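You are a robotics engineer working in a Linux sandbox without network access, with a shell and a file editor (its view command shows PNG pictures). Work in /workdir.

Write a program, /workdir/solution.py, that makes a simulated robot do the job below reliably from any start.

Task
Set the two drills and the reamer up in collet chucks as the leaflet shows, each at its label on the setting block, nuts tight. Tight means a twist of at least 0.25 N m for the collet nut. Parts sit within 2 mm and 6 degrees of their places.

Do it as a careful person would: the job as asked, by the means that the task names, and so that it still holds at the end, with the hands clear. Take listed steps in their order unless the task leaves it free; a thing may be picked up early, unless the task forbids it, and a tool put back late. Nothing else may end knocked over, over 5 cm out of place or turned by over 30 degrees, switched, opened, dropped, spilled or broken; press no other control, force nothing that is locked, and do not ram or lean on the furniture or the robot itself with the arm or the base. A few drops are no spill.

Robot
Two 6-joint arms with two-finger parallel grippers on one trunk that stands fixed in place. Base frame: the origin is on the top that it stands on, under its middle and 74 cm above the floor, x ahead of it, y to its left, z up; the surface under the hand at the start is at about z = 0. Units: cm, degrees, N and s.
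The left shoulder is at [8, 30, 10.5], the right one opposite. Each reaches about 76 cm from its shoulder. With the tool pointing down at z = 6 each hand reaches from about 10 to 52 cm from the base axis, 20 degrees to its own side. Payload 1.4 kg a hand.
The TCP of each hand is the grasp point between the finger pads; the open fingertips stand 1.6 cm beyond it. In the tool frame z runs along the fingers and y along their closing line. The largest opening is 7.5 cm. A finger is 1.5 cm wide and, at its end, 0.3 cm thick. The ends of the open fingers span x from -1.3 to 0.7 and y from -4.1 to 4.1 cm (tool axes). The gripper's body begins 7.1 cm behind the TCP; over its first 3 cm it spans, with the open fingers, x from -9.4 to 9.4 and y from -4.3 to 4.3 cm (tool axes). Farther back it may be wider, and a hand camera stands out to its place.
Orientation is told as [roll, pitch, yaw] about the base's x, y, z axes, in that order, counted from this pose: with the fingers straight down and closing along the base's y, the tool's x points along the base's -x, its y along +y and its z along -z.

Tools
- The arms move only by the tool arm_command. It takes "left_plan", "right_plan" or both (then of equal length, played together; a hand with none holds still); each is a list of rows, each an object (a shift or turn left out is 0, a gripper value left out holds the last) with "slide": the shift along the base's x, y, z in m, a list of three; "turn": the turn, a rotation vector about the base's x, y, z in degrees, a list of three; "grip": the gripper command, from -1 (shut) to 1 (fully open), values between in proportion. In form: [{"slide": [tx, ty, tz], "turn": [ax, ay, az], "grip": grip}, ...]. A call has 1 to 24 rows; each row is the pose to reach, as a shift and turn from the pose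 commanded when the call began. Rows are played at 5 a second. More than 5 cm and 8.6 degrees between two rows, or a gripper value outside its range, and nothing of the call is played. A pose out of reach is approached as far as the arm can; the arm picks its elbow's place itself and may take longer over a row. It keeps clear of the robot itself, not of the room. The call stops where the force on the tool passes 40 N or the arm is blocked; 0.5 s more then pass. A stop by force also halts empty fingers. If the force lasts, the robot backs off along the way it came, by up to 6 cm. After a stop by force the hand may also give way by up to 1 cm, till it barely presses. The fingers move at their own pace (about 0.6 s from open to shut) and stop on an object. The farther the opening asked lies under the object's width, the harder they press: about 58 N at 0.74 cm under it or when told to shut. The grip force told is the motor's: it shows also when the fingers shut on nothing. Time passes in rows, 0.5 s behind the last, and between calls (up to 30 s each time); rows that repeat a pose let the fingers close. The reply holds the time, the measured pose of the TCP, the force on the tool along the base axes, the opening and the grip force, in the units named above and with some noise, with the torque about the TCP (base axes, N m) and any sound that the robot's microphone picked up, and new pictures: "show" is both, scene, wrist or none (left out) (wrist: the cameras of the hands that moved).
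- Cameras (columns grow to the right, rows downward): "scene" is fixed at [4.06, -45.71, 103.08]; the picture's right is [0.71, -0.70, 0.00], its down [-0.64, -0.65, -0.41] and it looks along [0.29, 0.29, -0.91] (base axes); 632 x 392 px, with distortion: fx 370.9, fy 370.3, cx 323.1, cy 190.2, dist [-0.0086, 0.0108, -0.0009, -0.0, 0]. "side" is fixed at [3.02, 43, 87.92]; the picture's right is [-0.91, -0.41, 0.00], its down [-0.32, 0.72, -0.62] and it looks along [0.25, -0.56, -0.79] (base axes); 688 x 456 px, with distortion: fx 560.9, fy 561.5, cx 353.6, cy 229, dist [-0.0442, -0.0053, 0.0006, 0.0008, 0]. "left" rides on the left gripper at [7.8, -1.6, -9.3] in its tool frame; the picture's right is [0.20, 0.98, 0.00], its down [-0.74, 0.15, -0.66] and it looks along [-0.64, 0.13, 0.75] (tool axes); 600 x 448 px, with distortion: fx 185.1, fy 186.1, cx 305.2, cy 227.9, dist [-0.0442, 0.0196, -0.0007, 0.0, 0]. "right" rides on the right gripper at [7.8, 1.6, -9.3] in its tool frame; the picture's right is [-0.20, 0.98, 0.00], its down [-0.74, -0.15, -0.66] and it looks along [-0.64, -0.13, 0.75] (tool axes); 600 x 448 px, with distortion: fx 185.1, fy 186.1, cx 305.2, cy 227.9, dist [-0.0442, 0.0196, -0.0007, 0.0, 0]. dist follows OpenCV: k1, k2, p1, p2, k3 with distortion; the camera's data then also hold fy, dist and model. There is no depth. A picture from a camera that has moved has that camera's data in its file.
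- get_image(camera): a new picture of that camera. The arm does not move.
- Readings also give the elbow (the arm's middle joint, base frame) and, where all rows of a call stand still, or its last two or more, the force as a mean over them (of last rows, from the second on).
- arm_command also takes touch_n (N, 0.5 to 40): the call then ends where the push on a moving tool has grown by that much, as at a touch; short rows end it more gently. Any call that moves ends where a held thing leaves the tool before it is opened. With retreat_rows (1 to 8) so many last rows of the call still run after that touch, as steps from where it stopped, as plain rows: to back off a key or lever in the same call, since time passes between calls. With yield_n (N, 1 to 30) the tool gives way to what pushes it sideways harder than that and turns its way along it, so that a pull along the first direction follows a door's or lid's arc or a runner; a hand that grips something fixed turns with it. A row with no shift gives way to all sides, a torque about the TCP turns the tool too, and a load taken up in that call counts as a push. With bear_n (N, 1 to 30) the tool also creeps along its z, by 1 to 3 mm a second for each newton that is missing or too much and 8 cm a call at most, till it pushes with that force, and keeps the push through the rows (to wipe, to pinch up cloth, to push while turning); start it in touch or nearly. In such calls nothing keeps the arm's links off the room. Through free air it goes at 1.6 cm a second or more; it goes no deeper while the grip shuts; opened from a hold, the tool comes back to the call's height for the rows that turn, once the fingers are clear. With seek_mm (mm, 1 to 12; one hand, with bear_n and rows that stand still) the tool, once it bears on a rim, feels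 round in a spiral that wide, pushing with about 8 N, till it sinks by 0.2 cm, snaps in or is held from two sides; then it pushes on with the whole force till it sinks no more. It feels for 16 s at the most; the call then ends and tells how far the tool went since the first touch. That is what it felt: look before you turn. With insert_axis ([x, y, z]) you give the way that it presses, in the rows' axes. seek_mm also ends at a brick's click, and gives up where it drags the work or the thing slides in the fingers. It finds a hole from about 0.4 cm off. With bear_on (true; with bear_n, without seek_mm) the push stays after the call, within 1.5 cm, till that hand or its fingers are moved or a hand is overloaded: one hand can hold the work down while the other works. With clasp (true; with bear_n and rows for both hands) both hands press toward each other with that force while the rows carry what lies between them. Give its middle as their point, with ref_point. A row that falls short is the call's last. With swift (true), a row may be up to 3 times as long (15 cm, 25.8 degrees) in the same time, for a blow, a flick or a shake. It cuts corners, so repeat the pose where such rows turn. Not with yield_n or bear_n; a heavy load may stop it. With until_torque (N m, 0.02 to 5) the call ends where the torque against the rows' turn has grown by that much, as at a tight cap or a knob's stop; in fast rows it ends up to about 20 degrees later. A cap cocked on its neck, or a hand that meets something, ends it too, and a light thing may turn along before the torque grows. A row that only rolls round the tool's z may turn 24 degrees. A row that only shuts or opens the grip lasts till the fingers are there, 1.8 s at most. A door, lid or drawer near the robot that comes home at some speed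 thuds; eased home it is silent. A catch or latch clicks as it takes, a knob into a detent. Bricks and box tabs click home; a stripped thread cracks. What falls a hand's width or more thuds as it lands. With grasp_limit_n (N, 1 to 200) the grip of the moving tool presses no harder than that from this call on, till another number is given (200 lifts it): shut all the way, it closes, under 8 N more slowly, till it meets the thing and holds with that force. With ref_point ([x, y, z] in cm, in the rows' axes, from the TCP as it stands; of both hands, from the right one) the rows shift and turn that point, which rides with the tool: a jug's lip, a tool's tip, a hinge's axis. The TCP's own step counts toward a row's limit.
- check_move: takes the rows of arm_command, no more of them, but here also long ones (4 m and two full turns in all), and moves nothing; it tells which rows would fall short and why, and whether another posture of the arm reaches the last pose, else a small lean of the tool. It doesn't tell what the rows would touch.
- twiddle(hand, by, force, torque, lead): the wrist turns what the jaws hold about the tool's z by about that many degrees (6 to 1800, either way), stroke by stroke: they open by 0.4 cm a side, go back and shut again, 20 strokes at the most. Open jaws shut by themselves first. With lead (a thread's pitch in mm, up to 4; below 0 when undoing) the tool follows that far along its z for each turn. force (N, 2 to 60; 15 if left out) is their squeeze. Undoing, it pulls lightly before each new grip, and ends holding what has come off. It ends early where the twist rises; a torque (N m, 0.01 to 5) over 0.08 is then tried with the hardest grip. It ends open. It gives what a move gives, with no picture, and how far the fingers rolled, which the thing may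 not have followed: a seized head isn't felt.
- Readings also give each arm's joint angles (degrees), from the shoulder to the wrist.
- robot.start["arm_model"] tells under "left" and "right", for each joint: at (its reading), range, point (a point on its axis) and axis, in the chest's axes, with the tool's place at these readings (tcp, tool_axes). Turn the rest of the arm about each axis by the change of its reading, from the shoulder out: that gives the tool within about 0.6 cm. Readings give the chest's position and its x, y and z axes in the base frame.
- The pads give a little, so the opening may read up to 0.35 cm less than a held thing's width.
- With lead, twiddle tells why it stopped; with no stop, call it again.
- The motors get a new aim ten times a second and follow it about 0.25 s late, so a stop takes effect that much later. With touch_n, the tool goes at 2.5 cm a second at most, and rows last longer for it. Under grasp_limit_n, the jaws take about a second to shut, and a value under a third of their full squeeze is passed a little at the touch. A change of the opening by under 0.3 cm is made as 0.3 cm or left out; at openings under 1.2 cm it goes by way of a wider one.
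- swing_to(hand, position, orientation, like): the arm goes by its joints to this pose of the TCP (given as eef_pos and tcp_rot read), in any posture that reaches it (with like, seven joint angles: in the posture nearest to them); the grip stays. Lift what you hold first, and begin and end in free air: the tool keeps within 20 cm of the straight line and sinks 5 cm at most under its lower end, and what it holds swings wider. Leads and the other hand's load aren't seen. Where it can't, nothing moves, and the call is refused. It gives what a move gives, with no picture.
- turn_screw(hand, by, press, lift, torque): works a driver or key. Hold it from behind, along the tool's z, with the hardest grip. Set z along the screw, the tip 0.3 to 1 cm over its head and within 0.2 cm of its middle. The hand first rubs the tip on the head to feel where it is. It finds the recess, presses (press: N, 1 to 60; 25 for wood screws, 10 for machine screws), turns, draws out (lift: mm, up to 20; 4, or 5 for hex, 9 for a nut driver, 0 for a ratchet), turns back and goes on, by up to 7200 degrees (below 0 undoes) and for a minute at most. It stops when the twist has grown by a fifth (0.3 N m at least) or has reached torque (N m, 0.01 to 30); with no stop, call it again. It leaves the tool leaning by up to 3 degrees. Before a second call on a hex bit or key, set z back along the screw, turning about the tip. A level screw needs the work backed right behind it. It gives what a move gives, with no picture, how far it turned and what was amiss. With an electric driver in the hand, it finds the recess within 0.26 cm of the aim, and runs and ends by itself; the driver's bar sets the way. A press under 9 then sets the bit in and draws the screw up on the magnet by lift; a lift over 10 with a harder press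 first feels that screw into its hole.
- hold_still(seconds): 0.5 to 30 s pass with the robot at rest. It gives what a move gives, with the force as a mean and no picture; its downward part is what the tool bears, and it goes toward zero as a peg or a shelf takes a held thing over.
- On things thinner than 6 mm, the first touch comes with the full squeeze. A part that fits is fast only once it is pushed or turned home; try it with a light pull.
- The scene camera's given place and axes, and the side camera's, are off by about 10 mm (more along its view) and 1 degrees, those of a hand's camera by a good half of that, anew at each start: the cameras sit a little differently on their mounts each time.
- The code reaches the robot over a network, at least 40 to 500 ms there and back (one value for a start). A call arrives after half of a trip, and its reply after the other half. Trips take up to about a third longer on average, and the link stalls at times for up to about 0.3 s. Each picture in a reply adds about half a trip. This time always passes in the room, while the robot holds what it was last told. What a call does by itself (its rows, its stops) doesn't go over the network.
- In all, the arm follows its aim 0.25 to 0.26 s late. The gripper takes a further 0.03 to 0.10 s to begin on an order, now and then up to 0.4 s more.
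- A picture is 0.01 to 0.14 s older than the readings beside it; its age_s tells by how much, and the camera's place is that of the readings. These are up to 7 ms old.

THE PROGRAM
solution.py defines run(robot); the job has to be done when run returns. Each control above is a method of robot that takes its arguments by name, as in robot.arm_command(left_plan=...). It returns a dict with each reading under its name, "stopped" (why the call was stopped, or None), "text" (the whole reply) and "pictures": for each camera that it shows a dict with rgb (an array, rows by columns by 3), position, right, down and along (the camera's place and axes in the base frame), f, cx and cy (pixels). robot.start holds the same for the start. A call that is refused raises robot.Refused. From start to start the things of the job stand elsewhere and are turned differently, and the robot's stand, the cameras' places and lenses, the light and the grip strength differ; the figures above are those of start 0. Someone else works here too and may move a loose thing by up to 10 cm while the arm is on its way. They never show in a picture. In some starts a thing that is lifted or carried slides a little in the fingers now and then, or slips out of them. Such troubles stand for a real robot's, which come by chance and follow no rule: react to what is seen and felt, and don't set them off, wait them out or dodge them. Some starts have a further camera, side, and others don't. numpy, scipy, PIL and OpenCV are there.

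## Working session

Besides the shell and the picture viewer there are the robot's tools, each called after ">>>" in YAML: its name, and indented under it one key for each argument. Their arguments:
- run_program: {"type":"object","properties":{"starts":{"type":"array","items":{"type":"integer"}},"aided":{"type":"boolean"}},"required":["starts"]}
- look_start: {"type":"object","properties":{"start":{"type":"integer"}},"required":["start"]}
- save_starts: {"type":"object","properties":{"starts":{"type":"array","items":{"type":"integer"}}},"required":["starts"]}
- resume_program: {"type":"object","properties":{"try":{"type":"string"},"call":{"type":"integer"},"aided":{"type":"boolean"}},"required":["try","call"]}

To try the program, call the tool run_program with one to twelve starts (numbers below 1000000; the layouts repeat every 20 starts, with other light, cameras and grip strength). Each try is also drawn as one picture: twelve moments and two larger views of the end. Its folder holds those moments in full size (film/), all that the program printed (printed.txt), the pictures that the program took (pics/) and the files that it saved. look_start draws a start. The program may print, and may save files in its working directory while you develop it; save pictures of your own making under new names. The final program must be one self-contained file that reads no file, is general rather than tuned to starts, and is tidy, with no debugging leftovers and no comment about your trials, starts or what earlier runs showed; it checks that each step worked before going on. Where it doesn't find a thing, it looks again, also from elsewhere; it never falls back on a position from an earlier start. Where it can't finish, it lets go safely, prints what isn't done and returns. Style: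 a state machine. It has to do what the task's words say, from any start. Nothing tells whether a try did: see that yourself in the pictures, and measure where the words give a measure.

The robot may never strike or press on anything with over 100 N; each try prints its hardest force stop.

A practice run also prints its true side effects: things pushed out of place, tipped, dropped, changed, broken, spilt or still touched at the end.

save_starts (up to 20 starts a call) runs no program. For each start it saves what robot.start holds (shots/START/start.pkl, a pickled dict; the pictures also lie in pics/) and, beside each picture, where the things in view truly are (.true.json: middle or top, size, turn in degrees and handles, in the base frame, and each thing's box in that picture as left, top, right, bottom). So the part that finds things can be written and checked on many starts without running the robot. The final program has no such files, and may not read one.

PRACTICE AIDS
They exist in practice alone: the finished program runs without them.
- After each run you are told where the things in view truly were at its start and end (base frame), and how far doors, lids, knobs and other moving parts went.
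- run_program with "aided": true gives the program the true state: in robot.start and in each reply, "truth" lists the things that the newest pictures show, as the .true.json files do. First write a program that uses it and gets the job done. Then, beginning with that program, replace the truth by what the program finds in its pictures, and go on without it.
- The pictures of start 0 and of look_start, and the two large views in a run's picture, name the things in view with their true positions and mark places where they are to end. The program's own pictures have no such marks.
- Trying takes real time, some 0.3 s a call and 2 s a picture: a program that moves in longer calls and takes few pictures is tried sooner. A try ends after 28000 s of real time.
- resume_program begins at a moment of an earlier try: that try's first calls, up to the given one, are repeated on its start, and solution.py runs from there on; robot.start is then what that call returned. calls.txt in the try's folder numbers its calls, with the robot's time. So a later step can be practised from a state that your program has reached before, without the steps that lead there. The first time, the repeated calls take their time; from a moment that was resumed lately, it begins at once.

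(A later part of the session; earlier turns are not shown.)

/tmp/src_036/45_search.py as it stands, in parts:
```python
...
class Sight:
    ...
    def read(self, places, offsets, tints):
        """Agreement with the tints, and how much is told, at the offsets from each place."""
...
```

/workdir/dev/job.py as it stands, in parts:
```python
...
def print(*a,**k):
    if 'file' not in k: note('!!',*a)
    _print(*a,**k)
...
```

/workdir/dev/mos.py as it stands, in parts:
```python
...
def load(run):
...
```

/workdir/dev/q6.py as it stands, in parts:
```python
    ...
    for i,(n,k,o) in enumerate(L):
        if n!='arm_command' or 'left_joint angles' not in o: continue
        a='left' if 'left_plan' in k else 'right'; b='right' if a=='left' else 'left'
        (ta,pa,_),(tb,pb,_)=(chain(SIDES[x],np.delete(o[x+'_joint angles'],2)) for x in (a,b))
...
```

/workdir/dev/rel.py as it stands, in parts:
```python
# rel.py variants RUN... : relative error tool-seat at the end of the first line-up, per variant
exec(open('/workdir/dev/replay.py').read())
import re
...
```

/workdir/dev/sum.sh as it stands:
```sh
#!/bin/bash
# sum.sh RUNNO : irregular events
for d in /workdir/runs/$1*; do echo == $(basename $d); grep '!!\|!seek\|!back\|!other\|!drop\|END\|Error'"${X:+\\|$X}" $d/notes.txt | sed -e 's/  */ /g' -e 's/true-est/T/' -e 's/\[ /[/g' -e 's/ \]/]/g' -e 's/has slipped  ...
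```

```bash
cd /workdir && dev/sum.sh 036; cat dev/brief.sh; cut -c1-190 runs/036_start322/notes.txt | head -230
```

```text
== 036_start322
[31] !! lift: the chuck SLIP
[49] !! grasp: the hand does not get to the chuck
[57] !! carry: the chuck SLIP
[74] !! grasp: the hand does not get to the chuck
[81] !! grasp: the hand does not get to the chuck
[88] !! grasp: the hand does not get to the chuck
[95] !! grasp: the hand does not get to the chuck
[102] !! grasp: the hand does not get to the chuck
[109] !! grasp: the hand does not get to the chuck
[116] !! grasp: the hand does not get to the chuck
[116] END t=296 cpu=79 rss=363
== 036_start402
[303] END t=846 cpu=58 rss=377
== 036_start407
[318] END t=979 cpu=80 rss=451
== 036_start410
[170] !! approach: the nut is not where it was
[316] END t=958 cpu=69 rss=380
== 036_start413
[338] END t=988 cpu=105 rss=422
== 036_start415
[39] !! carry: the chuck SLIP
[139] !! carry: the small collet SLIP
[397] END t=1230 cpu=143 rss=417
#!/bin/bash
# brief.sh RUN [from to] : compact notes
awk -v a=${2:-0} -v b=${3:-99999} '{n=substr($1,2,length($1)-2)+0} n>=a&&n<=b' /workdir/runs/$1/notes.txt | grep -v '^\[[0-9]*\]     [a-z]' | sed -e 's/  */ /g' -e 's/true-est/T/' -e 's/\[ /[/g' -e 's/ \]/]/g' -e 's/stopped in row/row/' -e 's/ cpu=[0-9]*$//' | cut -c1-${W:-150}
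[0] == SURVEY t=0 cpu=4
[9]   hints []
[9] == SEARCH t=25 cpu=6
[9]     block [ 40.32 -19.24   2.77] yaw -45.0 tilt 0.0 
[9]     leaflet [64.34  4.39 13.25] yaw -46.2 tilt 0.0 
[9]     wall [71.49 11.24 25.  ] yaw -45.0 tilt 0.0 
[9]     tool stand [ 63.94 -24.81   1.7 ] yaw -31.7 tilt 0.0 
[9]     chuck stand [23.59  4.88  2.33] yaw 140.8 tilt 0.0 
[9]     spot drill [ 70.8  -25.51   5.55] yaw -0.0 tilt 0.0 true-est [ 0.9  -0.49  0.15] yaw -32.0 tilt 0
[9]     twist drill [ 60.24 -19.     5.55] yaw -0.0 tilt 0.0 true-est [ 0.96 -0.5   0.15] yaw -32.0 tilt 0
[9]     reamer [ 65.52 -22.26   5.55] yaw -0.0 tilt 0.0 true-est [ 0.88 -0.44  0.15] yaw -32.0 tilt 0
[9]     chuck [36.2   7.75  4.5 ] yaw -9.0 tilt 0.0 true-est [ 0.9  -0.25  0.  ] yaw -135.0 tilt 0
[9]     chuck [31.4 14.5  4.5] yaw 165.0 tilt 0.0 true-est [ 0.9 -0.1  0. ] yaw -1.0 tilt 0
[9]     chuck [23.59  4.88  5.13] yaw 27.0 tilt 0.0 true-est [ 0.91 -0.38 -0.03] yaw -39.0 tilt 0
[9]     large collet [ 54.95 -51.65   1.75] yaw 0.0 tilt 0.0 true-est [ 0.55 -0.35  0.05] yaw 28.0 tilt 0
[9]     small collet [ 57.35 -39.35   1.75] yaw 0.0 tilt 0.0 true-est [ 0.65 -0.45  0.05] yaw -7.0 tilt 0
[9]     medium collet [ 51.05 -46.1    1.75] yaw 0.0 tilt 0.0 true-est [ 0.65 -0.4   0.05] yaw -126.0 tilt 0
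[9]     nut [19.85 -4.4   1.25] yaw 0.0 tilt 0.0 true-est [ 0.75 -0.5   0.05] yaw -159.0 tilt 0
[9]     nut [ 9.2  14.2   1.25] yaw 0.0 tilt 0.0 true-est [ 0.6  -0.1   0.05] yaw 23.0 tilt 0
[9]     nut [ 16.55 -13.85   1.25] yaw 0.0 tilt 0.0 true-est [ 0.75 -0.55  0.05] yaw -158.0 tilt 0
[9] == CHOOSE t=25 cpu=22
[9]    plan right chuck [36.2   7.75  4.5 ] yaw -9.0 tilt 0.0 true-est [ 0.9  -0.25  0.  ] yaw -135.0 tilt 0 -> 2 pitch 25 tilt 25
[9] == APPROACH t=25 cpu=23
[11]   track r chuck [36.31  7.89  4.46] yaw 44.9 tilt 0.8 true-est [ 0.79 -0.39  0.04] yaw -135.0 tilt 0 sup 0.65 len 419 off 1.0
[11]   resemblance chuck 0.71
[11] == CHOOSE t=49 cpu=24
[11]    plan right chuck [23.58  4.89  5.13] yaw 26.9 tilt 0.0 true-est [ 0.92 -0.39 -0.03] yaw -39.0 tilt 0 -> 2 pitch 15 tilt 15
[11] == APPROACH t=49 cpu=25
[12]   track r chuck [23.63  5.01  5.08] yaw -37.5 tilt 0.4 true-est [ 0.87 -0.51  0.02] yaw -39.0 tilt 0 sup 0.78 len 380 off 1.1
[12]   resemblance chuck 0.51
[12] == CHOOSE t=53 cpu=25
[12]    plan right chuck [23.63  5.01  5.08] yaw -37.5 tilt 0.4 true-est [ 0.87 -0.51  0.02] yaw -39.0 tilt 0 -> 2 pitch 15 tilt 15
[12] == APPROACH t=53 cpu=26
[13]   track r chuck [23.63  4.98  5.09] yaw -37.5 tilt 0.2 true-est [ 0.87 -0.48  0.01] yaw -39.0 tilt 0 sup 0.78 len 345 off 1.4
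[13]   resemblance chuck 0.51
[13] == GRASP t=56 cpu=27
[14]   track r chuck [23.65  4.98  5.1 ] yaw -38.5 tilt 0.2 true-est [ 0.85 -0.48  0.  ] yaw -39.0 tilt 0 sup 0.74 len 418 off 1.8
[14]   resemblance chuck 0.52
[15]   play p [23.63  4.86  8.47] w 5.27 F [-0.35 -0.28  0.81] T [-0.03  0.    0.02]
[16]   grip p [23.57  4.83  8.42] w 3.2 F [-0.51 -1.51  0.25] T [0.08 0.   0.01]
[16] == LIFT t=62 cpu=27
[17]   track r chuck [23.68  4.81 10.3 ] yaw -39.1 tilt 1.8 true-est [ 0.72 -0.51  0.1 ] yaw -39.0 tilt 0 sup 0.77 len 409 off 3.6
[17] == CARRY t=64 cpu=28
[18]   track r chuck [ 46.83 -24.75  10.75] yaw -45.0 tilt 0.4 true-est [ 0.47 -0.55  0.15] yaw -45.0 tilt 1 sup 0.82 len 402 off 1.5
[18] == INSERT t=68 cpu=28
[20]   load [0.07 4.17 0.22]  F [ 3.02 -0.05 -3.68] w 3.2
[21]    stopped: stopped in row 13 (right hand): the force on the tool changed by as much as was asked; the
[21]   play p [ 46.74 -24.76   9.73] w 3.2 F [-1.5 -0.2 -5.7] T [ 0.05 -0.06 -0.02]
[21]   load [0.28 0.98 0.88] 3.02 F [-1.5 -0.2 -5.7] w 3.2
[22]    stopped: stopped in row 4 (right hand): the force on the tool changed by as much as was asked; the 
[22]   play p [ 46.8  -24.77   8.94] w 3.2 F [-1.5  0.  -4.2] T [ 0.03 -0.03  0.01]
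[22]   load [0.32 0.16 0.75] 3.84 F [-1.5  0.  -4.2] w 3.2
[22] == RELEASE t=76 cpu=29
[23]   grip p [ 46.77 -24.77   8.97] w 5.27 F [-0.99  0.28 -1.71] T [ 0.05  0.01 -0.01]
[24]   track r chuck [ 47.14 -24.59   5.31] yaw -45.0 tilt 0.2 true-est [ 0.56 -0.51 -0.01] yaw -45.0 tilt 0 sup 0.73 len 384 off 1.9
[24] == CHOOSE t=79 cpu=29
[24]    plan right chuck [31.4 14.5  4.5] yaw 165.0 tilt 0.0 true-est [ 0.9 -0.1  0. ] yaw -1.0 tilt 0 -> 1 pitch 25 tilt 25
[24] == APPROACH t=79 cpu=29
[25]   track r chuck [31.58 14.92  4.48] yaw 178.2 tilt 0.5 true-est [ 0.72 -0.52  0.02] yaw -1.0 tilt 0 sup 0.71 len 419 off 2.5
[25]   resemblance chuck 0.72
[25] == CHOOSE t=84 cpu=30
[25]    plan right chuck [31.58 14.92  4.48] yaw 178.2 tilt 0.5 true-est [ 0.72 -0.52  0.02] yaw -1.0 tilt 0 -> 1 pitch 25 tilt 25
[25] == APPROACH t=84 cpu=31
[26]   track r chuck [31.5  15.04  4.47] yaw 178.7 tilt 0.8 true-est [ 0.8  -0.64  0.03] yaw -1.0 tilt 0 sup 0.78 len 438 off 1.6
[26]   resemblance chuck 0.68
[26] == GRASP t=86 cpu=31
[27]   track r chuck [31.5  15.02  4.47] yaw 179.0 tilt 1.0 true-est [ 0.8  -0.62  0.03] yaw -1.0 tilt 0 sup 0.78 len 485 off 1.8
[27]   resemblance chuck 0.68
[28]   play p [31.23 14.82  7.86] w 5.27 F [-0.9  -1.61 -0.48] T [ 0.03 -0.01  0.01]
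[29]   play p [31.57 15.02  7.9 ] w 5.27 F [-1.62 -2.85 -0.73] T [ 0.02 -0.01  0.02]
[30]   grip p [31.55 15.05  7.83] w 3.13 F [-0.46 -0.56  0.37] T [-0.01 -0.04  0.  ]
[30] == LIFT t=94 cpu=32
[31] !! lift: the chuck has slipped out of the fingers
[31] == RECOVER t=95 cpu=32
[34]   grip p [31.58 14.84 10.08] w 1.19 F [0.96 1.55 0.44] T [0.01 0.02 0.  ]
[38]   hints [array([24.8, 13.6,  1. ]), array([17.6 ,  9.4 ,  5.62]), array([29.  , -0.8 ,  5.62]), array([18.2, 15.4,  1. ]), array([29. ,  6.4,  1. ])]
[38] == SEARCH t=109 cpu=32
[38]     block [ 40.32 -19.29   2.81] yaw -44.9 tilt 0.0 
[38]     leaflet [64.34  4.39 13.25] yaw -46.2 tilt 0.0 
[38]     wall [71.49 11.24 25.  ] yaw -45.0 tilt 0.0 
[38]     tool stand [ 64.1  -24.85   1.68] yaw -31.7 tilt 0.0 
[38]     chuck stand [23.6   4.91  2.32] yaw 140.9 tilt 0.0 
[38]     spot drill [ 70.95 -25.56   5.53] yaw -0.0 tilt 0.0 true-est [ 0.75 -0.44  0.17] yaw -32.0 tilt 0
[38]     twist drill [ 60.4  -19.04   5.53] yaw -0.0 tilt 0.0 true-est [ 0.8  -0.46  0.17] yaw -32.0 tilt 0
[38]     reamer [ 65.68 -22.3    5.53] yaw -0.0 tilt 0.0 true-est [ 0.72 -0.4   0.17] yaw -32.0 tilt 0
[38]     chuck [36.32  7.93  4.46] yaw 45.0 tilt 0.8 true-est [ 0.78 -0.43  0.04] yaw -135.0 tilt 0
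[38]     chuck [ 46.91 -24.72   5.31] yaw -44.9 tilt 0.0 true-est [ 0.79 -0.38 -0.01] yaw -45.0 tilt 0
[38]     large collet [ 54.95 -51.65   1.75] yaw 0.0 tilt 0.0 true-est [ 0.55 -0.35  0.05] yaw 28.0 tilt 0
[38]     small collet [ 57.35 -39.35   1.75] yaw 0.0 tilt 0.0 true-est [ 0.65 -0.45  0.05] yaw -7.0 tilt 0
[38]     medium collet [ 51.05 -46.1    1.75] yaw 0.0 tilt 0.0 true-est [ 0.65 -0.4   0.05] yaw -126.0 tilt 0
[38]     nut [19.85 -4.4   1.25] yaw 0.0 tilt 0.0 true-est [ 0.75 -0.5   0.05] yaw -159.0 tilt 0
[38]     nut [ 9.2  14.2   1.25] yaw 0.0 tilt 0.0 true-est [ 0.6  -0.1   0.05] yaw 23.0 tilt 0
[38]     nut [ 16.55 -13.85   1.25] yaw 0.0 tilt 0.0 true-est [ 0.75 -0.55  0.05] yaw -158.0 tilt 0
[38] == INSPECT t=109 cpu=33
[39]   peer [27.34 13.69  2.3 ] from [15.81 21.11 22.06]
[42]   peer [27.34 13.69  2.3 ] from [17.01 -0.51 17.64]
[42]   examine [27.34 13.69  2.3 ] 2 0.43 chuck [27.04 13.39  2.1 ] tilt 90
[42]   accept chuck [27.09 13.56  2.12] yaw -70.7 tilt 89.9 true-est [ 0.61 -0.26 -0.02] yaw -71.0 tilt 90 0.0
[42] == SEARCH t=127 cpu=47
[42]     block [ 40.32 -19.34   2.81] yaw -45.0 tilt 0.0 
[42]     leaflet [64.34  4.39 13.25] yaw -46.2 tilt 0.0 true-est [ 0.76 -0.49  0.05] yaw -46.0 tilt 0
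[42]     wall [71.49 11.24 25.  ] yaw -45.0 tilt 0.0 
[42]     tool stand [ 64.09 -24.91   1.69] yaw -31.7 tilt 0.0 
[42]     chuck stand [23.6   4.86  2.32] yaw 140.8 tilt 0.0 true-est [ 0.6  -0.56 -0.02] yaw -38.0 tilt 0
[42]     spot drill [ 70.94 -25.62   5.53] yaw -0.0 tilt 0.0 true-est [ 0.76 -0.38  0.17] yaw -32.0 tilt 0
[42]     twist drill [ 60.39 -19.1    5.53] yaw -0.0 tilt 0.0 true-est [ 0.81 -0.4   0.17] yaw -32.0 tilt 0
[42]     reamer [ 65.67 -22.36   5.53] yaw -0.0 tilt 0.0 true-est [ 0.73 -0.34  0.17] yaw -32.0 tilt 0
[42]     chuck [36.33  7.88  4.46] yaw 44.9 tilt 0.8 true-est [ 0.77 -0.38  0.04] yaw -135.0 tilt 0
[42]     chuck [ 46.9  -24.78   5.31] yaw -45.0 tilt 0.0 true-est [ 0.8  -0.32 -0.01] yaw -45.0 tilt 0
[42]     large collet [ 54.95 -51.65   1.75] yaw 0.0 tilt 0.0 true-est [ 0.55 -0.35  0.05] yaw 28.0 tilt 0
[42]     small collet [ 57.35 -39.35   1.75] yaw 0.0 tilt 0.0 true-est [ 0.65 -0.45  0.05] yaw -7.0 tilt 0
[42]     medium collet [ 51.05 -46.1    1.75] yaw 0.0 tilt 0.0 true-est [ 0.65 -0.4   0.05] yaw -126.0 tilt 0
[42]     nut [19.85 -4.4   1.25] yaw 0.0 tilt 0.0 true-est [ 0.75 -0.5   0.05] yaw -159.0 tilt 0
[42]     nut [ 9.2  14.2   1.25] yaw 0.0 tilt 0.0 true-est [ 0.6  -0.1   0.05] yaw 23.0 tilt 0
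[42]     nut [ 16.55 -13.85   1.25] yaw 0.0 tilt 0.0 true-est [ 0.75 -0.55  0.05] yaw -158.0 tilt 0
[42]     chuck [27.09 13.56  2.12] yaw -70.7 tilt 89.9 true-est [ 0.61 -0.26 -0.02] yaw -71.0 tilt 90
[42] == CHOOSE t=127 cpu=47
[42]    plan left chuck [27.09 13.56  2.12] yaw -70.7 tilt 89.9 true-est [ 0.61 -0.26 -0.02] yaw -71.0 tilt 90 -> None pitch -60 tilt 41
[42] == APPROACH t=127 cpu=49
[45]   track l chuck [27.13 13.52  2.15] yaw -70.9 tilt 90.0 true-est [ 0.57 -0.22 -0.05] yaw -71.0 tilt 90 sup 0.59 len 252 off 1.4
[45]   resemblance chuck 0.62
[45] == GRASP t=153 cpu=49
[46]   track l chuck [27.14 13.53  2.18] yaw -70.9 tilt 90.1 true-est [ 0.56 -0.23 -0.08] yaw -71.0 tilt 90 sup 0.69 len 200 off 1.9
[46]   resemblance chuck 0.53
[47]    stopped: stopped in row 6 (left hand): the force on the tool changed by as much as was asked; the c
[47]   play p [23.   13.08  3.18] w 5.3 F [-2.7  2.2  3.7] T [0.12 0.07 0.04]
[48]    stopped: stopped in row 2 (left hand): the force on the tool changed by as much as was asked; the c
[48]   play p [22.97 13.05  3.19] w 5.3 F [-0.2  0.6  1.7] T [ 0.02  0.02 -0.03]
[49]    stopped: stopped in row 2 (left hand): the force on the tool changed by as much as was asked; the c
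[49]   play p [22.96 13.04  3.19] w 5.3 F [ 0.3 -0.3  1.3] T [ 0.08  0.04 -0.03]
[49] !! grasp: the hand does not get to the chuck
[49] == RECOVER t=159 cpu=50
[50]   grip p [23.17 12.71  3.52] w 6.49 F [ 0.29 -0.3   1.41] T [-0.02  0.05  0.05]
[51] == CHOOSE t=162 cpu=50
[51]    plan left chuck [27.14 13.53  2.18] yaw -70.9 tilt 90.1 true-est [ 0.56 -0.23 -0.08] yaw -71.0 tilt 90 -> None pitch -60 tilt 41
[51] == APPROACH t=162 cpu=51
[52]   track l chuck [27.13 13.57  2.18] yaw -71.0 tilt 90.2 true-est [ 0.57 -0.27 -0.08] yaw -71.0 tilt 90 sup 0.64 len 260 off 0.8
[52]   resemblance chuck 0.63
[52] == GRASP t=165 cpu=52
[53]   track l chuck [27.12 13.58  2.16] yaw -71.0 tilt 90.3 true-est [ 0.58 -0.28 -0.06] yaw -71.0 tilt 90 sup 0.60 len 206 off 0.5
[53]   resemblance chuck 0.52
[54]    stopped: stopped in row 7 (left hand): the force on the tool changed by as much as was asked; the c
[54]   play p [23.31 12.83  3.23] w 5.3 F [-4.7   1.82  8.3 ] T [ 0.03 -0.04  0.04]
[55]   grip p [23.28 12.83  3.23] w 3.13 F [-0.01 -0.41  0.07] T [-0.03  0.01  0.  ]
[55] == LIFT t=170 cpu=52
[56]   track l chuck [25.97 14.37  6.17] yaw -71.7 tilt 88.1 true-est [ 0.73 -0.27 -0.17] yaw -72.0 tilt 88 sup 0.75 len 344 off 2.3
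[56] == CARRY t=172 cpu=53
[57]    stopped: stopped in row 5 (left hand): the held thing left the tool; the commanded pose is now the 
[57] !! carry: the chuck has slipped out of the fingers
[57] == RECOVER t=175 cpu=54
[60]   grip p [24.4  12.47 13.2 ] w 1.19 F [0.   0.16 0.1 ] T [ 0.   -0.01 -0.03]
[63]   hints [array([21.8, 23.8,  1. ]), array([13.4,  8.2,  1. ]), array([21.2, 11.8,  1. ]), array([27.8, 22.6,  1. ]), array([18.8,  4. ,  1. ])]
[63] == SEARCH t=184 cpu=54
[63]     block [ 40.36 -19.36   2.78] yaw -45.0 tilt 0.0 
[63]     leaflet [64.34  4.39 13.25] yaw -46.2 tilt 0.0 
[63]     wall [71.49 11.24 25.  ] yaw -45.0 tilt 0.0 
[63]     tool stand [ 64.08 -24.95   1.7 ] yaw -31.7 tilt 0.0 
[63]     spot drill [ 70.94 -25.66   5.55] yaw -0.0 tilt 0.0 true-est [ 0.76 -0.34  0.15] yaw -32.0 tilt 0
[63]     twist drill [ 60.38 -19.14   5.55] yaw -0.0 tilt 0.0 true-est [ 0.82 -0.36  0.15] yaw -32.0 tilt 0
[63]     reamer [ 65.66 -22.4    5.55] yaw -0.0 tilt 0.0 true-est [ 0.74 -0.3   0.15] yaw -32.0 tilt 0
[63]     chuck [36.37  7.84  4.45] yaw 44.9 tilt 0.9 true-est [ 0.73 -0.34  0.05] yaw -135.0 tilt 0
[63]     chuck [ 46.95 -24.8    5.28] yaw -45.0 tilt 0.0 true-est [ 0.75 -0.3   0.02] yaw -45.0 tilt 0
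[63]     large collet [ 54.95 -51.65   1.75] yaw 0.0 tilt 0.0 true-est [ 0.55 -0.35  0.05] yaw 28.0 tilt 0
[63]     small collet [ 57.35 -39.35   1.75] yaw 0.0 tilt 0.0 true-est [ 0.65 -0.45  0.05] yaw -7.0 tilt 0
[63]     medium collet [ 51.05 -46.1    1.75] yaw 0.0 tilt 0.0 true-est [ 0.65 -0.4   0.05] yaw -126.0 tilt 0
[63]     nut [19.85 -4.4   1.25] yaw 0.0 tilt 0.0 true-est [ 0.75 -0.5   0.05] yaw -159.0 tilt 0
[63]     nut [ 9.2  14.2   1.25] yaw 0.0 tilt 0.0 true-est [ 0.6  -0.1   0.05] yaw 23.0 tilt 0
[63]     nut [ 16.55 -13.85   1.25] yaw 0.0 tilt 0.0 true-est [ 0.75 -0.55  0.05] yaw -158.0 tilt 0
[63]     chuck stand [22.86  3.99  2.34] yaw 144.4 tilt 0.0 
[63] == INSPECT t=184 cpu=55
[64]   peer [24.35 23.02  2.3 ] from [16.46 21.28 24.94]
[67]   peer [24.35 23.02  2.3 ] from [25.48  5.53 18.16]
[67]   examine [24.35 23.02  2.3 ] 2 0.5 chuck [24.05 23.02  2.1 ] tilt 90
[67]   accept chuck [24.15 22.99  2.01] yaw -98.9 tilt 90.3 true-est [ 0.75 -0.39  0.09] yaw 82.0 tilt 90 0.0
[67] == SEARCH t=202 cpu=65
[67]     block [ 40.34 -19.37   2.77] yaw -45.1 tilt 0.0 
[67]     leaflet [64.34  4.39 13.25] yaw -46.2 tilt 0.0 true-est [ 0.76 -0.49  0.05] yaw -46.0 tilt 0
[67]     wall [71.49 11.24 25.  ] yaw -45.0 tilt 0.0 
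[67]     tool stand [ 64.03 -25.02   1.71] yaw -31.8 tilt 0.0 
[67]     spot drill [ 70.88 -25.73   5.56] yaw -0.2 tilt 0.0 true-est [ 0.82 -0.27  0.14] yaw -32.0 tilt 0
[67]     twist drill [ 60.34 -19.2    5.56] yaw -0.2 tilt 0.0 true-est [ 0.86 -0.3   0.14] yaw -32.0 tilt 0
[67]     reamer [ 65.61 -22.46   5.56] yaw -0.2 tilt 0.0 true-est [ 0.79 -0.24  0.14] yaw -32.0 tilt 0
[67]     chuck [36.4   7.84  4.45] yaw 44.8 tilt 0.9 true-est [ 0.7  -0.34  0.05] yaw -135.0 tilt 0
[67]     chuck [ 46.91 -24.82   5.27] yaw -45.1 tilt 0.0 true-est [ 0.79 -0.28  0.03] yaw -45.0 tilt 0
[67]     large collet [ 54.95 -51.65   1.75] yaw 0.0 tilt 0.0 true-est [ 0.55 -0.35  0.05] yaw 28.0 tilt 0
[67]     small collet [ 57.35 -39.35   1.75] yaw 0.0 tilt 0.0 true-est [ 0.65 -0.45  0.05] yaw -7.0 tilt 0
[67]     medium collet [ 51.05 -46.1    1.75] yaw 0.0 tilt 0.0 true-est [ 0.65 -0.4   0.05] yaw -126.0 tilt 0
[67]     nut [19.85 -4.4   1.25] yaw 0.0 tilt 0.0 true-est [ 0.75 -0.5   0.05] yaw -159.0 tilt 0
[67]     nut [ 9.2  14.2   1.25] yaw 0.0 tilt 0.0 true-est [ 0.6  -0.1   0.05] yaw 23.0 tilt 0
[67]     nut [ 16.55 -13.85   1.25] yaw 0.0 tilt 0.0 true-est [ 0.75 -0.55  0.05] yaw -158.0 tilt 0
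[67]     chuck stand [22.9   4.    2.36] yaw 144.2 tilt 0.0 true-est [ 0.8  -0.3  -0.06] yaw -36.0 tilt 0
[67]     chuck [24.15 22.99  2.01] yaw -98.9 tilt 90.3 true-est [ 0.75 -0.39  0.09] yaw 82.0 tilt 90
[67] == CHOOSE t=202 cpu=65
[67]    plan left chuck [24.15 22.99  2.01] yaw -98.9 tilt 90.3 true-est [ 0.75 -0.39  0.09] yaw 82.0 tilt 90 -> 0 pitch -60 tilt 42
[67] == APPROACH t=202 cpu=66
[70]   track l chuck [24.81 23.    2.03] yaw -98.7 tilt 90.8 true-est [ 0.09 -0.4   0.07] yaw 82.0 tilt 90 sup 0.59 len 371 off 1.0
[70]   resemblance chuck 0.57
[70] == GRASP t=225 cpu=67
[71]   track l chuck [24.69 22.93  2.03] yaw -98.6 tilt 90.6 true-est [ 0.21 -0.33  0.07] yaw 82.0 tilt 90 sup 0.67 len 421 off 1.8
[71]   resemblance chuck 0.39
[72]   play p [20.32 22.67  3.7 ] w 5.27 F [-0.7 -0.7  0.9] T [0.01 0.04 0.03]
[73]   play p [20.31 22.69  3.71] w 5.27 F [0.3 0.1 0.4] T [0.04 0.02 0.01]
[74]   play p [20.31 22.69  3.71] w 5.27 F [-0.4 -1.   0.6] T [-0.02  0.01  0.06]
[74] !! grasp: the hand does not get to the chuck
[74] == RECOVER t=230 cpu=67
[75]   grip p [20.38 22.77  3.69] w 6.46 F [-0.26 -0.41  0.06] T [0.02 0.01 0.04]
[76] == CHOOSE t=234 cpu=67
[76]    plan left chuck [24.69 22.93  2.03] yaw -98.6 tilt 90.6 true-est [ 0.21 -0.33  0.07] yaw 82.0 tilt 90 -> 0 pitch -60 tilt 42
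[76] == APPROACH t=234 cpu=68
[77]   track l chuck [24.57 22.9   2.05] yaw -98.5 tilt 90.5 true-est [ 0.33 -0.3   0.05] yaw 82.0 tilt 90 sup 0.58 len 388 off 3.1
[77]   resemblance chuck 0.62
[77] == GRASP t=236 cpu=69
[78]   track l chuck [24.52 22.88  2.06] yaw -98.5 tilt 90.4 true-est [ 0.38 -0.28  0.04] yaw 82.0 tilt 90 sup 0.65 len 418 off 1.4
[78]   resemblance chuck 0.41
[79]   play p [20.19 22.58  3.67] w 5.27 F [ 1.5 -1.4 -0.1] T [ 0.03 -0.01  0.01]
[80]   play p [20.23 22.65  3.64] w 5.27 F [ 0.8 -1.4 -0.4] T [-0.01 -0.01 -0.02]
[81]   play p [20.22 22.65  3.64] w 5.27 F [ 0.6 -1.3  0. ] T [-0.01  0.   -0.02]
[81] !! grasp: the hand does not get to the chuck
[81] == RECOVER t=241 cpu=69
[82]   grip p [20.24 22.65  3.67] w 6.46 F [-0.57  0.55 -0.03] T [-0.02 -0.02  0.01]
[83] == CHOOSE t=244 cpu=69
[83]    plan left chuck [24.52 22.88  2.06] yaw -98.5 tilt 90.4 true-est [ 0.38 -0.28  0.04] yaw 82.0 tilt 90 -> 0 pitch -60 tilt 42
[83] == APPROACH t=244 cpu=70
[84]   track l chuck [24.51 22.89  2.07] yaw -98.5 tilt 90.4 true-est [ 0.39 -0.29  0.03] yaw 82.0 tilt 90 sup 0.57 len 385 off 1.3
[84]   resemblance chuck 0.61
[84] == GRASP t=246 cpu=71
[85]   track l chuck [24.48 22.87  2.08] yaw -98.5 tilt 90.4 true-est [ 0.42 -0.27  0.02] yaw 82.0 tilt 90 sup 0.64 len 411 off 2.6
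[85]   resemblance chuck 0.39
[86]   play p [20.13 22.6   3.7 ] w 5.27 F [-0.6 -0.7  0.1] T [0.   0.   0.02]
[87]   play p [20.12 22.6   3.7 ] w 5.27 F [-0.5 -1.3  0. ] T [0.   0.04 0.  ]
```

View /workdir/runs/036_start322/film.png

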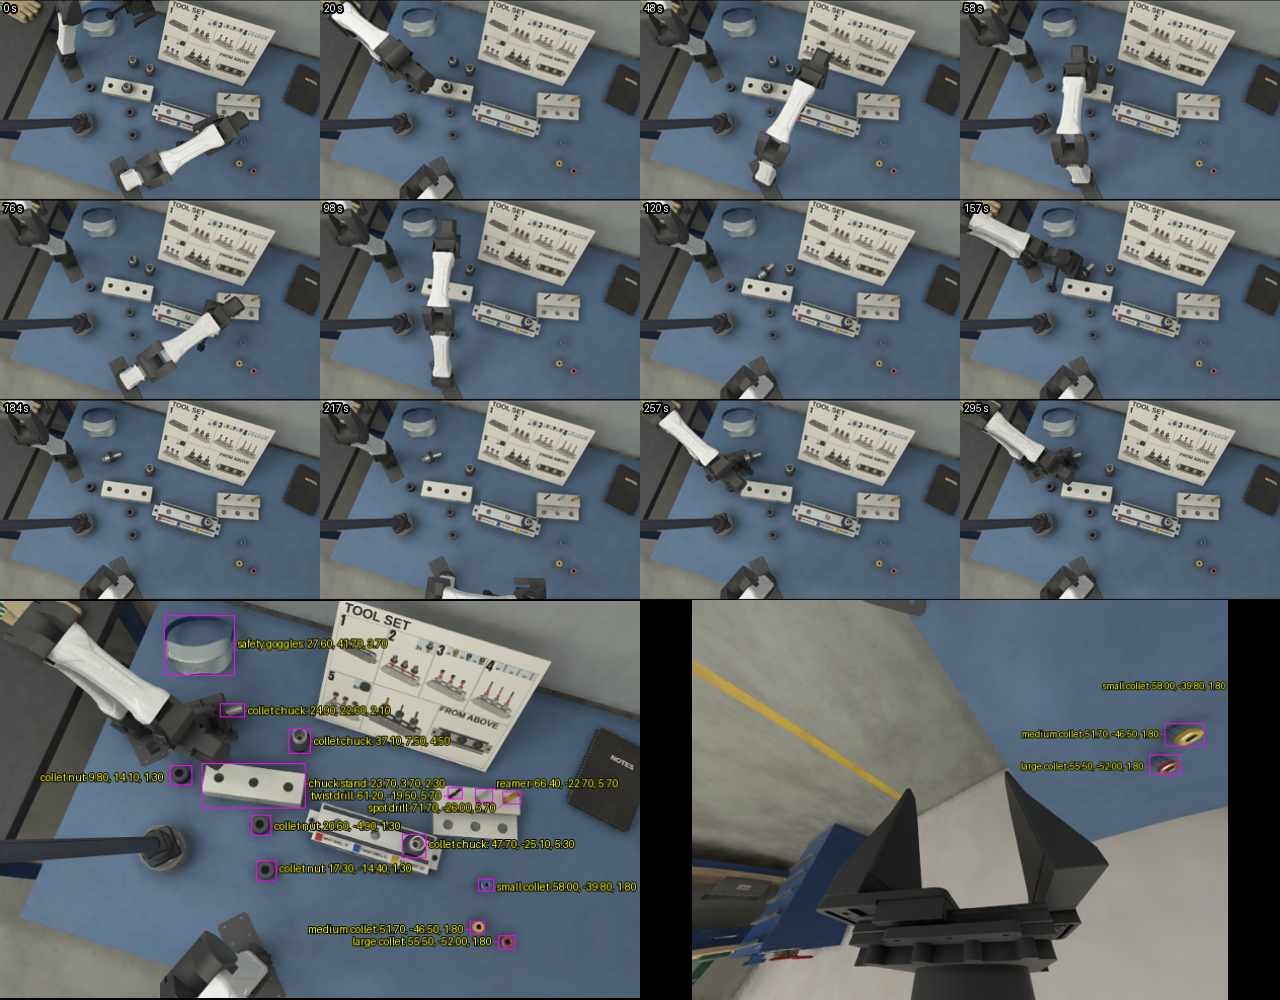

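```bash
cd /workdir && cat > /tmp/z1.py <<'E'
exec(open('/workdir/dev/replay.py').read())
L=load('036_start322')
for i in (47,70,71,72,73,74,79,81,114,116):
    n,k,o=L[i]
    pl=k.get('left_plan')
    print(i,n,{a:b for a,b in k.items() if 'plan' not in a}, len(pl) if pl else None, pl[-1] if pl else None)
    print('   ',o['text'][:420].replace('\n',' | '))
    print('    q',o.get('left_joint angles'))
E
python3 /tmp/z1.py; grep -n "plan left\|plan right" runs/036_start322/notes.txt | tail -8 | cut -c1-170
```

```text
47 arm_command {'show': 'none', 'touch_n': 10} 7 {'slide': [0.01517249641231711, -0.005839095716554042, -0.018700086022228682], 'turn': [0.07939622975497633, -0.15120341183085748, -0.07096870676727297]}
    time: 157.0 | left_eef_pos: [23.97, 12.87, 3.12] | left_tcp_rot: [-34.4, -23.4, 36.7] | left_contact_force: [-2.7, 2.2, 3.7] | left_wrist_torque: [0.12, 0.07, 0.04] | left_width: 5.3 | left_grip_force: 0.1 | left_joint angles: [43.0, -34.2, 0.0, 159.2, 16.0, 102.9, 67.9] | left_elbow: [-3.4, 38.81, 32.3] | right_eef_pos: [13.23, -47.7, 19.0] | right_tcp_rot: [-0.7, -7.5, -66.5] | right_contact_force: [0.3, -0.2, 0.0] | right_wrist_torque: [
    q [43.0, -34.2, 0.0, 159.2, 16.0, 102.9, 67.9]
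70 arm_command {'show': 'wrist'} 22 {'slide': [0.04502753924910044, -0.26787332889032084, -0.11603104129922961], 'turn': [38.10285480898009, -4.390687594375829, -82.65621379889329], 'grip': 0.488}
    time: 225.0 | left_eef_pos: [18.12, 20.69, 7.04] | left_tcp_rot: [31.7, -26.1, -22.5] | left_contact_force: [0.1, 0.4, 0.2] | left_wrist_torque: [-0.02, 0.02, 0.01] | left_width: 5.58 | left_grip_force: 0.1 | left_joint angles: [68.0, -16.3, 0.0, 135.8, 68.8, 129.5, 56.0] | left_elbow: [4.0, 35.0, 35.8] | right_eef_pos: [13.62, -48.0, 19.06] | right_tcp_rot: [-0.6, -8.1, -66.6] | right_contact_force: [0.9, -0.2, 0.4] | right_wrist_torque: [
    q [68.0, -16.3, 0.0, 135.8, 68.8, 129.5, 56.0]
71 arm_command {'show': 'wrist'} 4 {'slide': [0.022124857716575404, 0.013484035818093787, -0.023000709407599258], 'turn': [0.2037943455989654, -0.4637788519597416, 0.269107320520187], 'grip': 0.40800000000000014}
    time: 226.9 | left_eef_pos: [20.26, 22.08, 4.83] | left_tcp_rot: [32.1, -26.5, -22.5] | left_contact_force: [-0.7, 0.1, 0.7] | left_mean force: [-0.21, -1.02, -0.12] | left_wrist_torque: [0.0, 0.01, 0.0] | left_width: 5.27 | left_grip_force: 0.1 | left_joint angles: [60.2, -17.3, 0.0, 141.8, 57.5, 130.7, 46.2] | left_elbow: [3.11, 35.1, 35.69] | right_eef_pos: [13.6, -47.99, 19.06] | right_tcp_rot: [-0.6, -8.1, -66.6] | right_contact_force:
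    q [60.2, -17.3, 0.0, 141.8, 57.5, 130.7, 46.2]
72 arm_command {'show': 'none', 'touch_n': 10} 7 {'slide': [0.013899441337290349, 0.006493091182038171, -0.01905567331017858], 'turn': [0.11373470438874217, 0.04095763339470167, 0.10973254894639815]}
    time: 228.8 | left_eef_pos: [21.15, 22.48, 3.56] | left_tcp_rot: [32.0, -26.5, -22.5] | left_contact_force: [-0.7, -0.7, 0.9] | left_wrist_torque: [0.01, 0.04, 0.03] | left_width: 5.27 | left_grip_force: 0.1 | left_joint angles: [57.0, -16.6, 0.0, 144.4, 51.4, 130.7, 41.9] | left_elbow: [3.0, 34.6, 35.79] | left hand out of reach, approached as far as the arm can: row 4 (row 4: the arm would meet the robot's body; short by 0.5 cm and 
    q [57.0, -16.6, 0.0, 144.4, 51.4, 130.7, 41.9]
73 arm_command {'show': 'none', 'touch_n': 10} 4 {'slide': [0.005088226123393014, 0.0020804350503572876, -0.006719175448853388], 'turn': [0.04231952554102374, -0.05720428798958095, 0.15789311598910144]}
    time: 229.6 | left_eef_pos: [21.14, 22.49, 3.56] | left_tcp_rot: [32.1, -26.5, -22.5] | left_contact_force: [0.3, 0.1, 0.4] | left_wrist_torque: [0.04, 0.02, 0.01] | left_width: 5.27 | left_grip_force: 0.0 | left_joint angles: [57.0, -16.6, 0.0, 144.4, 51.4, 130.7, 41.9] | left_elbow: [3.0, 34.6, 35.79] | left hand out of reach, approached as far as the arm can: row 1 (row 1: the arm would meet the robot's body; short by 0.5 cm and 0.
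    q [57.0, -16.6, 0.0, 144.4, 51.4, 130.7, 41.9]
74 arm_command {'show': 'none', 'touch_n': 10} 4 {'slide': [0.005214300686071454, 0.0018590288888434615, -0.006825770505945346], 'turn': [-0.08571451401145355, -0.04185272431501651, 0.11426381183644341]}
    time: 230.3 | left_eef_pos: [21.14, 22.49, 3.56] | left_tcp_rot: [32.1, -26.5, -22.5] | left_contact_force: [-0.4, -1.0, 0.6] | left_wrist_torque: [-0.02, 0.01, 0.06] | left_width: 5.27 | left_grip_force: 0.0 | left_joint angles: [57.0, -16.6, 0.0, 144.4, 51.4, 130.7, 41.9] | left_elbow: [3.0, 34.6, 35.79] | left hand out of reach, approached as far as the arm can: row 1 (row 1: the arm would meet the robot's body; short by 0.4 cm and
    q [57.0, -16.6, 0.0, 144.4, 51.4, 130.7, 41.9]
79 arm_command {'show': 'none', 'touch_n': 10} 7 {'slide': [0.014858293237460386, 0.006177039024135631, -0.019963574709331456], 'turn': [-0.06106737946739786, -0.3671284617278496, 0.0876227135202846]}
    time: 239.4 | left_eef_pos: [21.05, 22.44, 3.53] | left_tcp_rot: [31.9, -26.1, -22.4] | left_contact_force: [1.5, -1.4, -0.1] | left_wrist_torque: [0.03, -0.01, 0.01] | left_width: 5.27 | left_grip_force: 0.0 | left_joint angles: [57.0, -16.3, 0.0, 144.1, 51.7, 130.3, 42.1] | left_elbow: [3.1, 34.51, 35.8] | left hand out of reach, approached as far as the arm can: row 4 (row 4: the arm would meet the robot's body; short by 0.3 cm and
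    q [57.0, -16.3, 0.0, 144.1, 51.7, 130.3, 42.1]
81 arm_command {'show': 'none', 'touch_n': 10} 4 {'slide': [0.004389594790814045, 0.0018110726664840016, -0.005689029088706015], 'turn': [0.11877375494271955, -0.257408276393989, 0.024336677191576228]}
    time: 240.9 | left_eef_pos: [21.08, 22.49, 3.5] | left_tcp_rot: [31.8, -26.2, -22.2] | left_contact_force: [0.6, -1.3, 0.0] | left_wrist_torque: [-0.01, 0.0, -0.02] | left_width: 5.27 | left_grip_force: 0.0 | left_joint angles: [56.8, -16.4, 0.0, 144.3, 51.5, 130.3, 42.0] | left_elbow: [2.99, 34.62, 35.8] | left hand out of reach, approached as far as the arm can: row 1 (row 1: the arm would meet the robot's body; short by 0.4 cm and 
    q [56.8, -16.4, 0.0, 144.3, 51.5, 130.3, 42.0]
114 arm_command {'show': 'none', 'touch_n': 10} 7 {'slide': [0.013539098808381772, 0.007242274776588857, -0.01925652580272181], 'turn': [0.007861138669176183, -0.4230000703829738, -0.1002130395945371]}
    time: 293.9 | left_eef_pos: [21.09, 22.42, 3.46] | left_tcp_rot: [31.8, -25.7, -21.8] | left_contact_force: [-0.2, -0.1, 0.9] | left_wrist_torque: [-0.01, 0.01, 0.02] | left_width: 5.27 | left_grip_force: 0.2 | left_joint angles: [56.6, -15.8, 0.0, 143.9, 51.7, 130.0, 42.2] | left_elbow: [3.1, 34.31, 35.91] | left hand out of reach, approached as far as the arm can: row 5 (row 5: the arm would meet the robot's body; short by 0.6 cm an
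    q [56.6, -15.8, 0.0, 143.9, 51.7, 130.0, 42.2]
116 arm_command {'show': 'none', 'touch_n': 10} 4 {'slide': [0.003551828452419521, 0.002683886667936548, -0.005196068197704493], 'turn': [0.11719608233814309, -0.44285354667845434, -0.21136335274181153]}
    time: 295.5 | left_eef_pos: [21.08, 22.42, 3.45] | left_tcp_rot: [31.8, -25.7, -21.8] | left_contact_force: [-0.6, -0.8, 0.3] | left_wrist_torque: [-0.01, 0.01, -0.01] | left_width: 5.27 | left_grip_force: 0.0 | left_joint angles: [56.6, -15.8, 0.0, 143.9, 51.7, 130.0, 42.2] | left_elbow: [3.1, 34.31, 35.91] | left hand out of reach, approached as far as the arm can: row 1 (row 1: the arm would meet the robot's body; short by 0.4 cm a
    q [56.6, -15.8, 0.0, 143.9, 51.7, 130.0, 42.2]
135:[51]    plan left chuck [27.14 13.53  2.18] yaw -70.9 tilt 90.1 true-est [ 0.56 -0.23 -0.08] yaw -71.0 tilt 90 -> None pitch -60 tilt 41
194:[67]    plan left chuck [24.15 22.99  2.01] yaw -98.9 tilt 90.3 true-est [ 0.75 -0.39  0.09] yaw 82.0 tilt 90 -> 0 pitch -60 tilt 42
208:[76]    plan left chuck [24.69 22.93  2.03] yaw -98.6 tilt 90.6 true-est [ 0.21 -0.33  0.07] yaw 82.0 tilt 90 -> 0 pitch -60 tilt 42
222:[83]    plan left chuck [24.52 22.88  2.06] yaw -98.5 tilt 90.4 true-est [ 0.38 -0.28  0.04] yaw 82.0 tilt 90 -> 0 pitch -60 tilt 42
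236:[90]    plan left chuck [24.48 22.87  2.08] yaw -98.5 tilt 90.4 true-est [ 0.42 -0.27  0.02] yaw 82.0 tilt 90 -> 0 pitch -60 tilt 42
250:[97]    plan left chuck [24.45 22.87  2.08] yaw -98.4 tilt 90.3 true-est [ 0.45 -0.27  0.02] yaw 82.0 tilt 90 -> 0 pitch -60 tilt 42
264:[104]    plan left chuck [24.41 22.87  2.1 ] yaw -98.4 tilt 90.2 true-est [ 0.49 -0.27  0.  ] yaw 82.0 tilt 90 -> 0 pitch -60 tilt 42
278:[111]    plan left chuck [24.37 22.85  2.11] yaw -98.3 tilt 90.1 true-est [ 0.53 -0.25 -0.01] yaw 82.0 tilt 90 -> 0 pitch -60 tilt 42
```

```bash
cd /workdir && grep -n "shunned" src/*.py; sed -n 1,135p src/80_plans.py
```

```text
src/80_plans.py:178:        self.shunned = []
src/80_plans.py:181:        return sum(2 * np.exp(-norm(np.divide(tool.gap(other), (4, 25))) ** 2) for other in self.shunned)
src/90_job.py:84:            self.planner.shunned.append(tool)
src/90_job.py:385:            self.planner.shunned.append(arm.pose)
src/90_job.py:387:            self.setbacks, self.planner.shunned, chart.overviews = 0, [], chart.overviews[-1:]
src/90_job.py:399:        self.planner.shunned.append(ready)
src/90_job.py:427:            self.planner.shunned.append(move.taking())
src/90_job.py:448:        self.planner.shunned.append(move.placing(0))
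# ---------------------------------------------------------------- choosing how to take and place a part

PITCHES = (8, 15, 25, 35, 45, 53, 60, 75, 90, 105, 118, 128, 140, 155, 170,
           -15, -35, -50, -60, -75, -90, -110, -130, -142, -155)
STAND_OFF, LEAST_GAP, TIGHT_GAP, TIGHT_PLAY = 5.5, 0.3, 0.08, 0.9
STROKE_OPENING, STROKE_STAND_OFF = NUT_HOLD.width + 1.2, 2.5
THREAD_PITCH, TIGHT_TORQUE, FULL_TURN, MOST_TURN, MOST_STROKES = 0.15, 0.5, 1460, 2400, 200


@cache
def adjusted(shape, hold, pitch, hand):
    """A hold, moved along the part until the fingers miss the rest of it; None if they never do."""
    for rise in (0, 0.3, 0.6, 0.9):
        moved = replace(hold, height=hold.height + rise)
        clouds = [moved.grasp(azimuth, pitch).local(shape.cloud) for azimuth in (0, 45, 90)]
        if hand.gaps(np.vstack(clouds), hold.width + (0.9 if hold.width < 4.3 else 1.3)).min() > 0.28:
            return moved
    return None


def grasps(shape, holds, pose, hand):
    """The grasps that come from above, each no deeper than what the part rests on allows."""
    first = bearing(-pose.R[2]) if abs(pose.axis[2]) < 0.95 else 0
    floor = max((pose @ shape.corners)[:, 2].min(), 0)
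    for hold in holds:
        tips = hand.extremes(hold.opening)[0]
        for azimuth, pitch in itertools.product(first + np.arange(0, 360, 15), (90, -90) if hold.roll else PITCHES):
            tool = pose @ hold.grasp(azimuth, pitch)
            if tool.axis[2] < -0.45 and abs(tool.R[2, 1]) < 0.55:
                depth = round(hold.depth + max(floor + 0.15 - (tool @ tips)[:, 2].min(), 0) / -tool.axis[2], 1)
                fitted = depth < 1.55 and adjusted(shape, replace(hold, depth=depth), pitch, hand)
                if fitted:
                    yield fitted, azimuth, pitch


def strain(arm, tools):
    """A cost for how near some tool poses bring an arm to its limits."""
    postures = [arm.linkage.joints_for(tool) for tool in tools]
    least = min(map(slack, postures))
    if least < 2.5:
        return np.inf
    return 3 / least + 0.5 * (postures[0][5] / 100) ** 2 + 0.5 * ((postures[0][4] - 90) / 50) ** 2


def crowding(room, tools, width, least=LEAST_GAP):
    """A cost for how near some tool poses bring an arm to other things and to its own foot."""
    postures = [room.arm.linkage.joints_for(tool) for tool in tools]
    gap = min(room.gap(q, width) for q in postures)
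    if gap < least:
        return np.inf
    return max(0.7 / gap - 0.35, 0) + 6 * max(2.2 - min(room.own_gaps(q, width)[0] for q in postures), 0)


def cheapest(options):
    """Of (first cost, functions for further costs, item), the least total cost and its item."""
    best = np.inf, None
    for cost, further, item in sorted(options, key=lambda option: option[0]):
        for each in further:
            cost += each() if cost < best[0] else 0
        if cost < best[0]:
            best = cost, item
    return best


@dataclass
class Transfer:
    """One arm takes a part with a grasp and sets it down in a seat."""
    arm: Arm
    part: Part
    hold: Hold
    grasp: Pose
    seat: Seat
    planned: Pose
    spin: float = 0.0

    def taking(self):
        """The grasp follows the part's place and axis, but not its spin."""
        pose = self.part.pose
        return Pose(pose.p, turning(self.planned.axis, pose.axis) @ self.planned.R) @ self.grasp

    def placing(self, lift):
        return self.seat.pose(self.spin, lift) @ self.part.placement.inverse

    @property
    def above(self):
        return self.seat.misfit(self.part)[1]

    @property
    def droops(self):
        """Whether the part's weight may swing it between the pads."""
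        return self.part.shape is CHUCK and self.planned.axis[2] < 0.9

    @property
    def outdated(self):
        """Whether the part lies otherwise than planned for; the spin of a lying one is too unsure to count."""
        pose = self.part.pose
        distance, degrees = self.planned.gap(pose)
        return distance > 1 or (degrees if pose.axis[2] > 0.9 else angle(pose.axis, self.planned.axis)) > 8


@dataclass
class Push:
    """One arm shifts a part with its shut fingertips, from a pose behind the part's centre."""
    arm: Arm
    part: Part
    behind: Pose
    shift: np.ndarray

    def taking(self):
        return self.behind.shifted(self.part.centre)


@dataclass
class Stroke:
    """One arm screws a nut on by turning it, time and again, from the first azimuth to the last."""
    arm: Arm
    nut: Part
    pitch: float
    first: float
    last: float
    count: int = 0

    @property
    def middle(self):
        return (self.first + self.last) / 2

    @property
    def azimuth(self):
        return self.middle + wrap(bearing(-self.arm.pose.R[:, 0]) - self.middle)

    def tool(self, azimuth):
        return Pose(self.nut.carrier.pose @ (Z * self.nut.placement.p[2])) @ NUT_HOLD.grasp(azimuth, self.pitch)

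    def swing(self, end, step=7.8):
        count = int(abs(end - self.azimuth) / step) + 1
```

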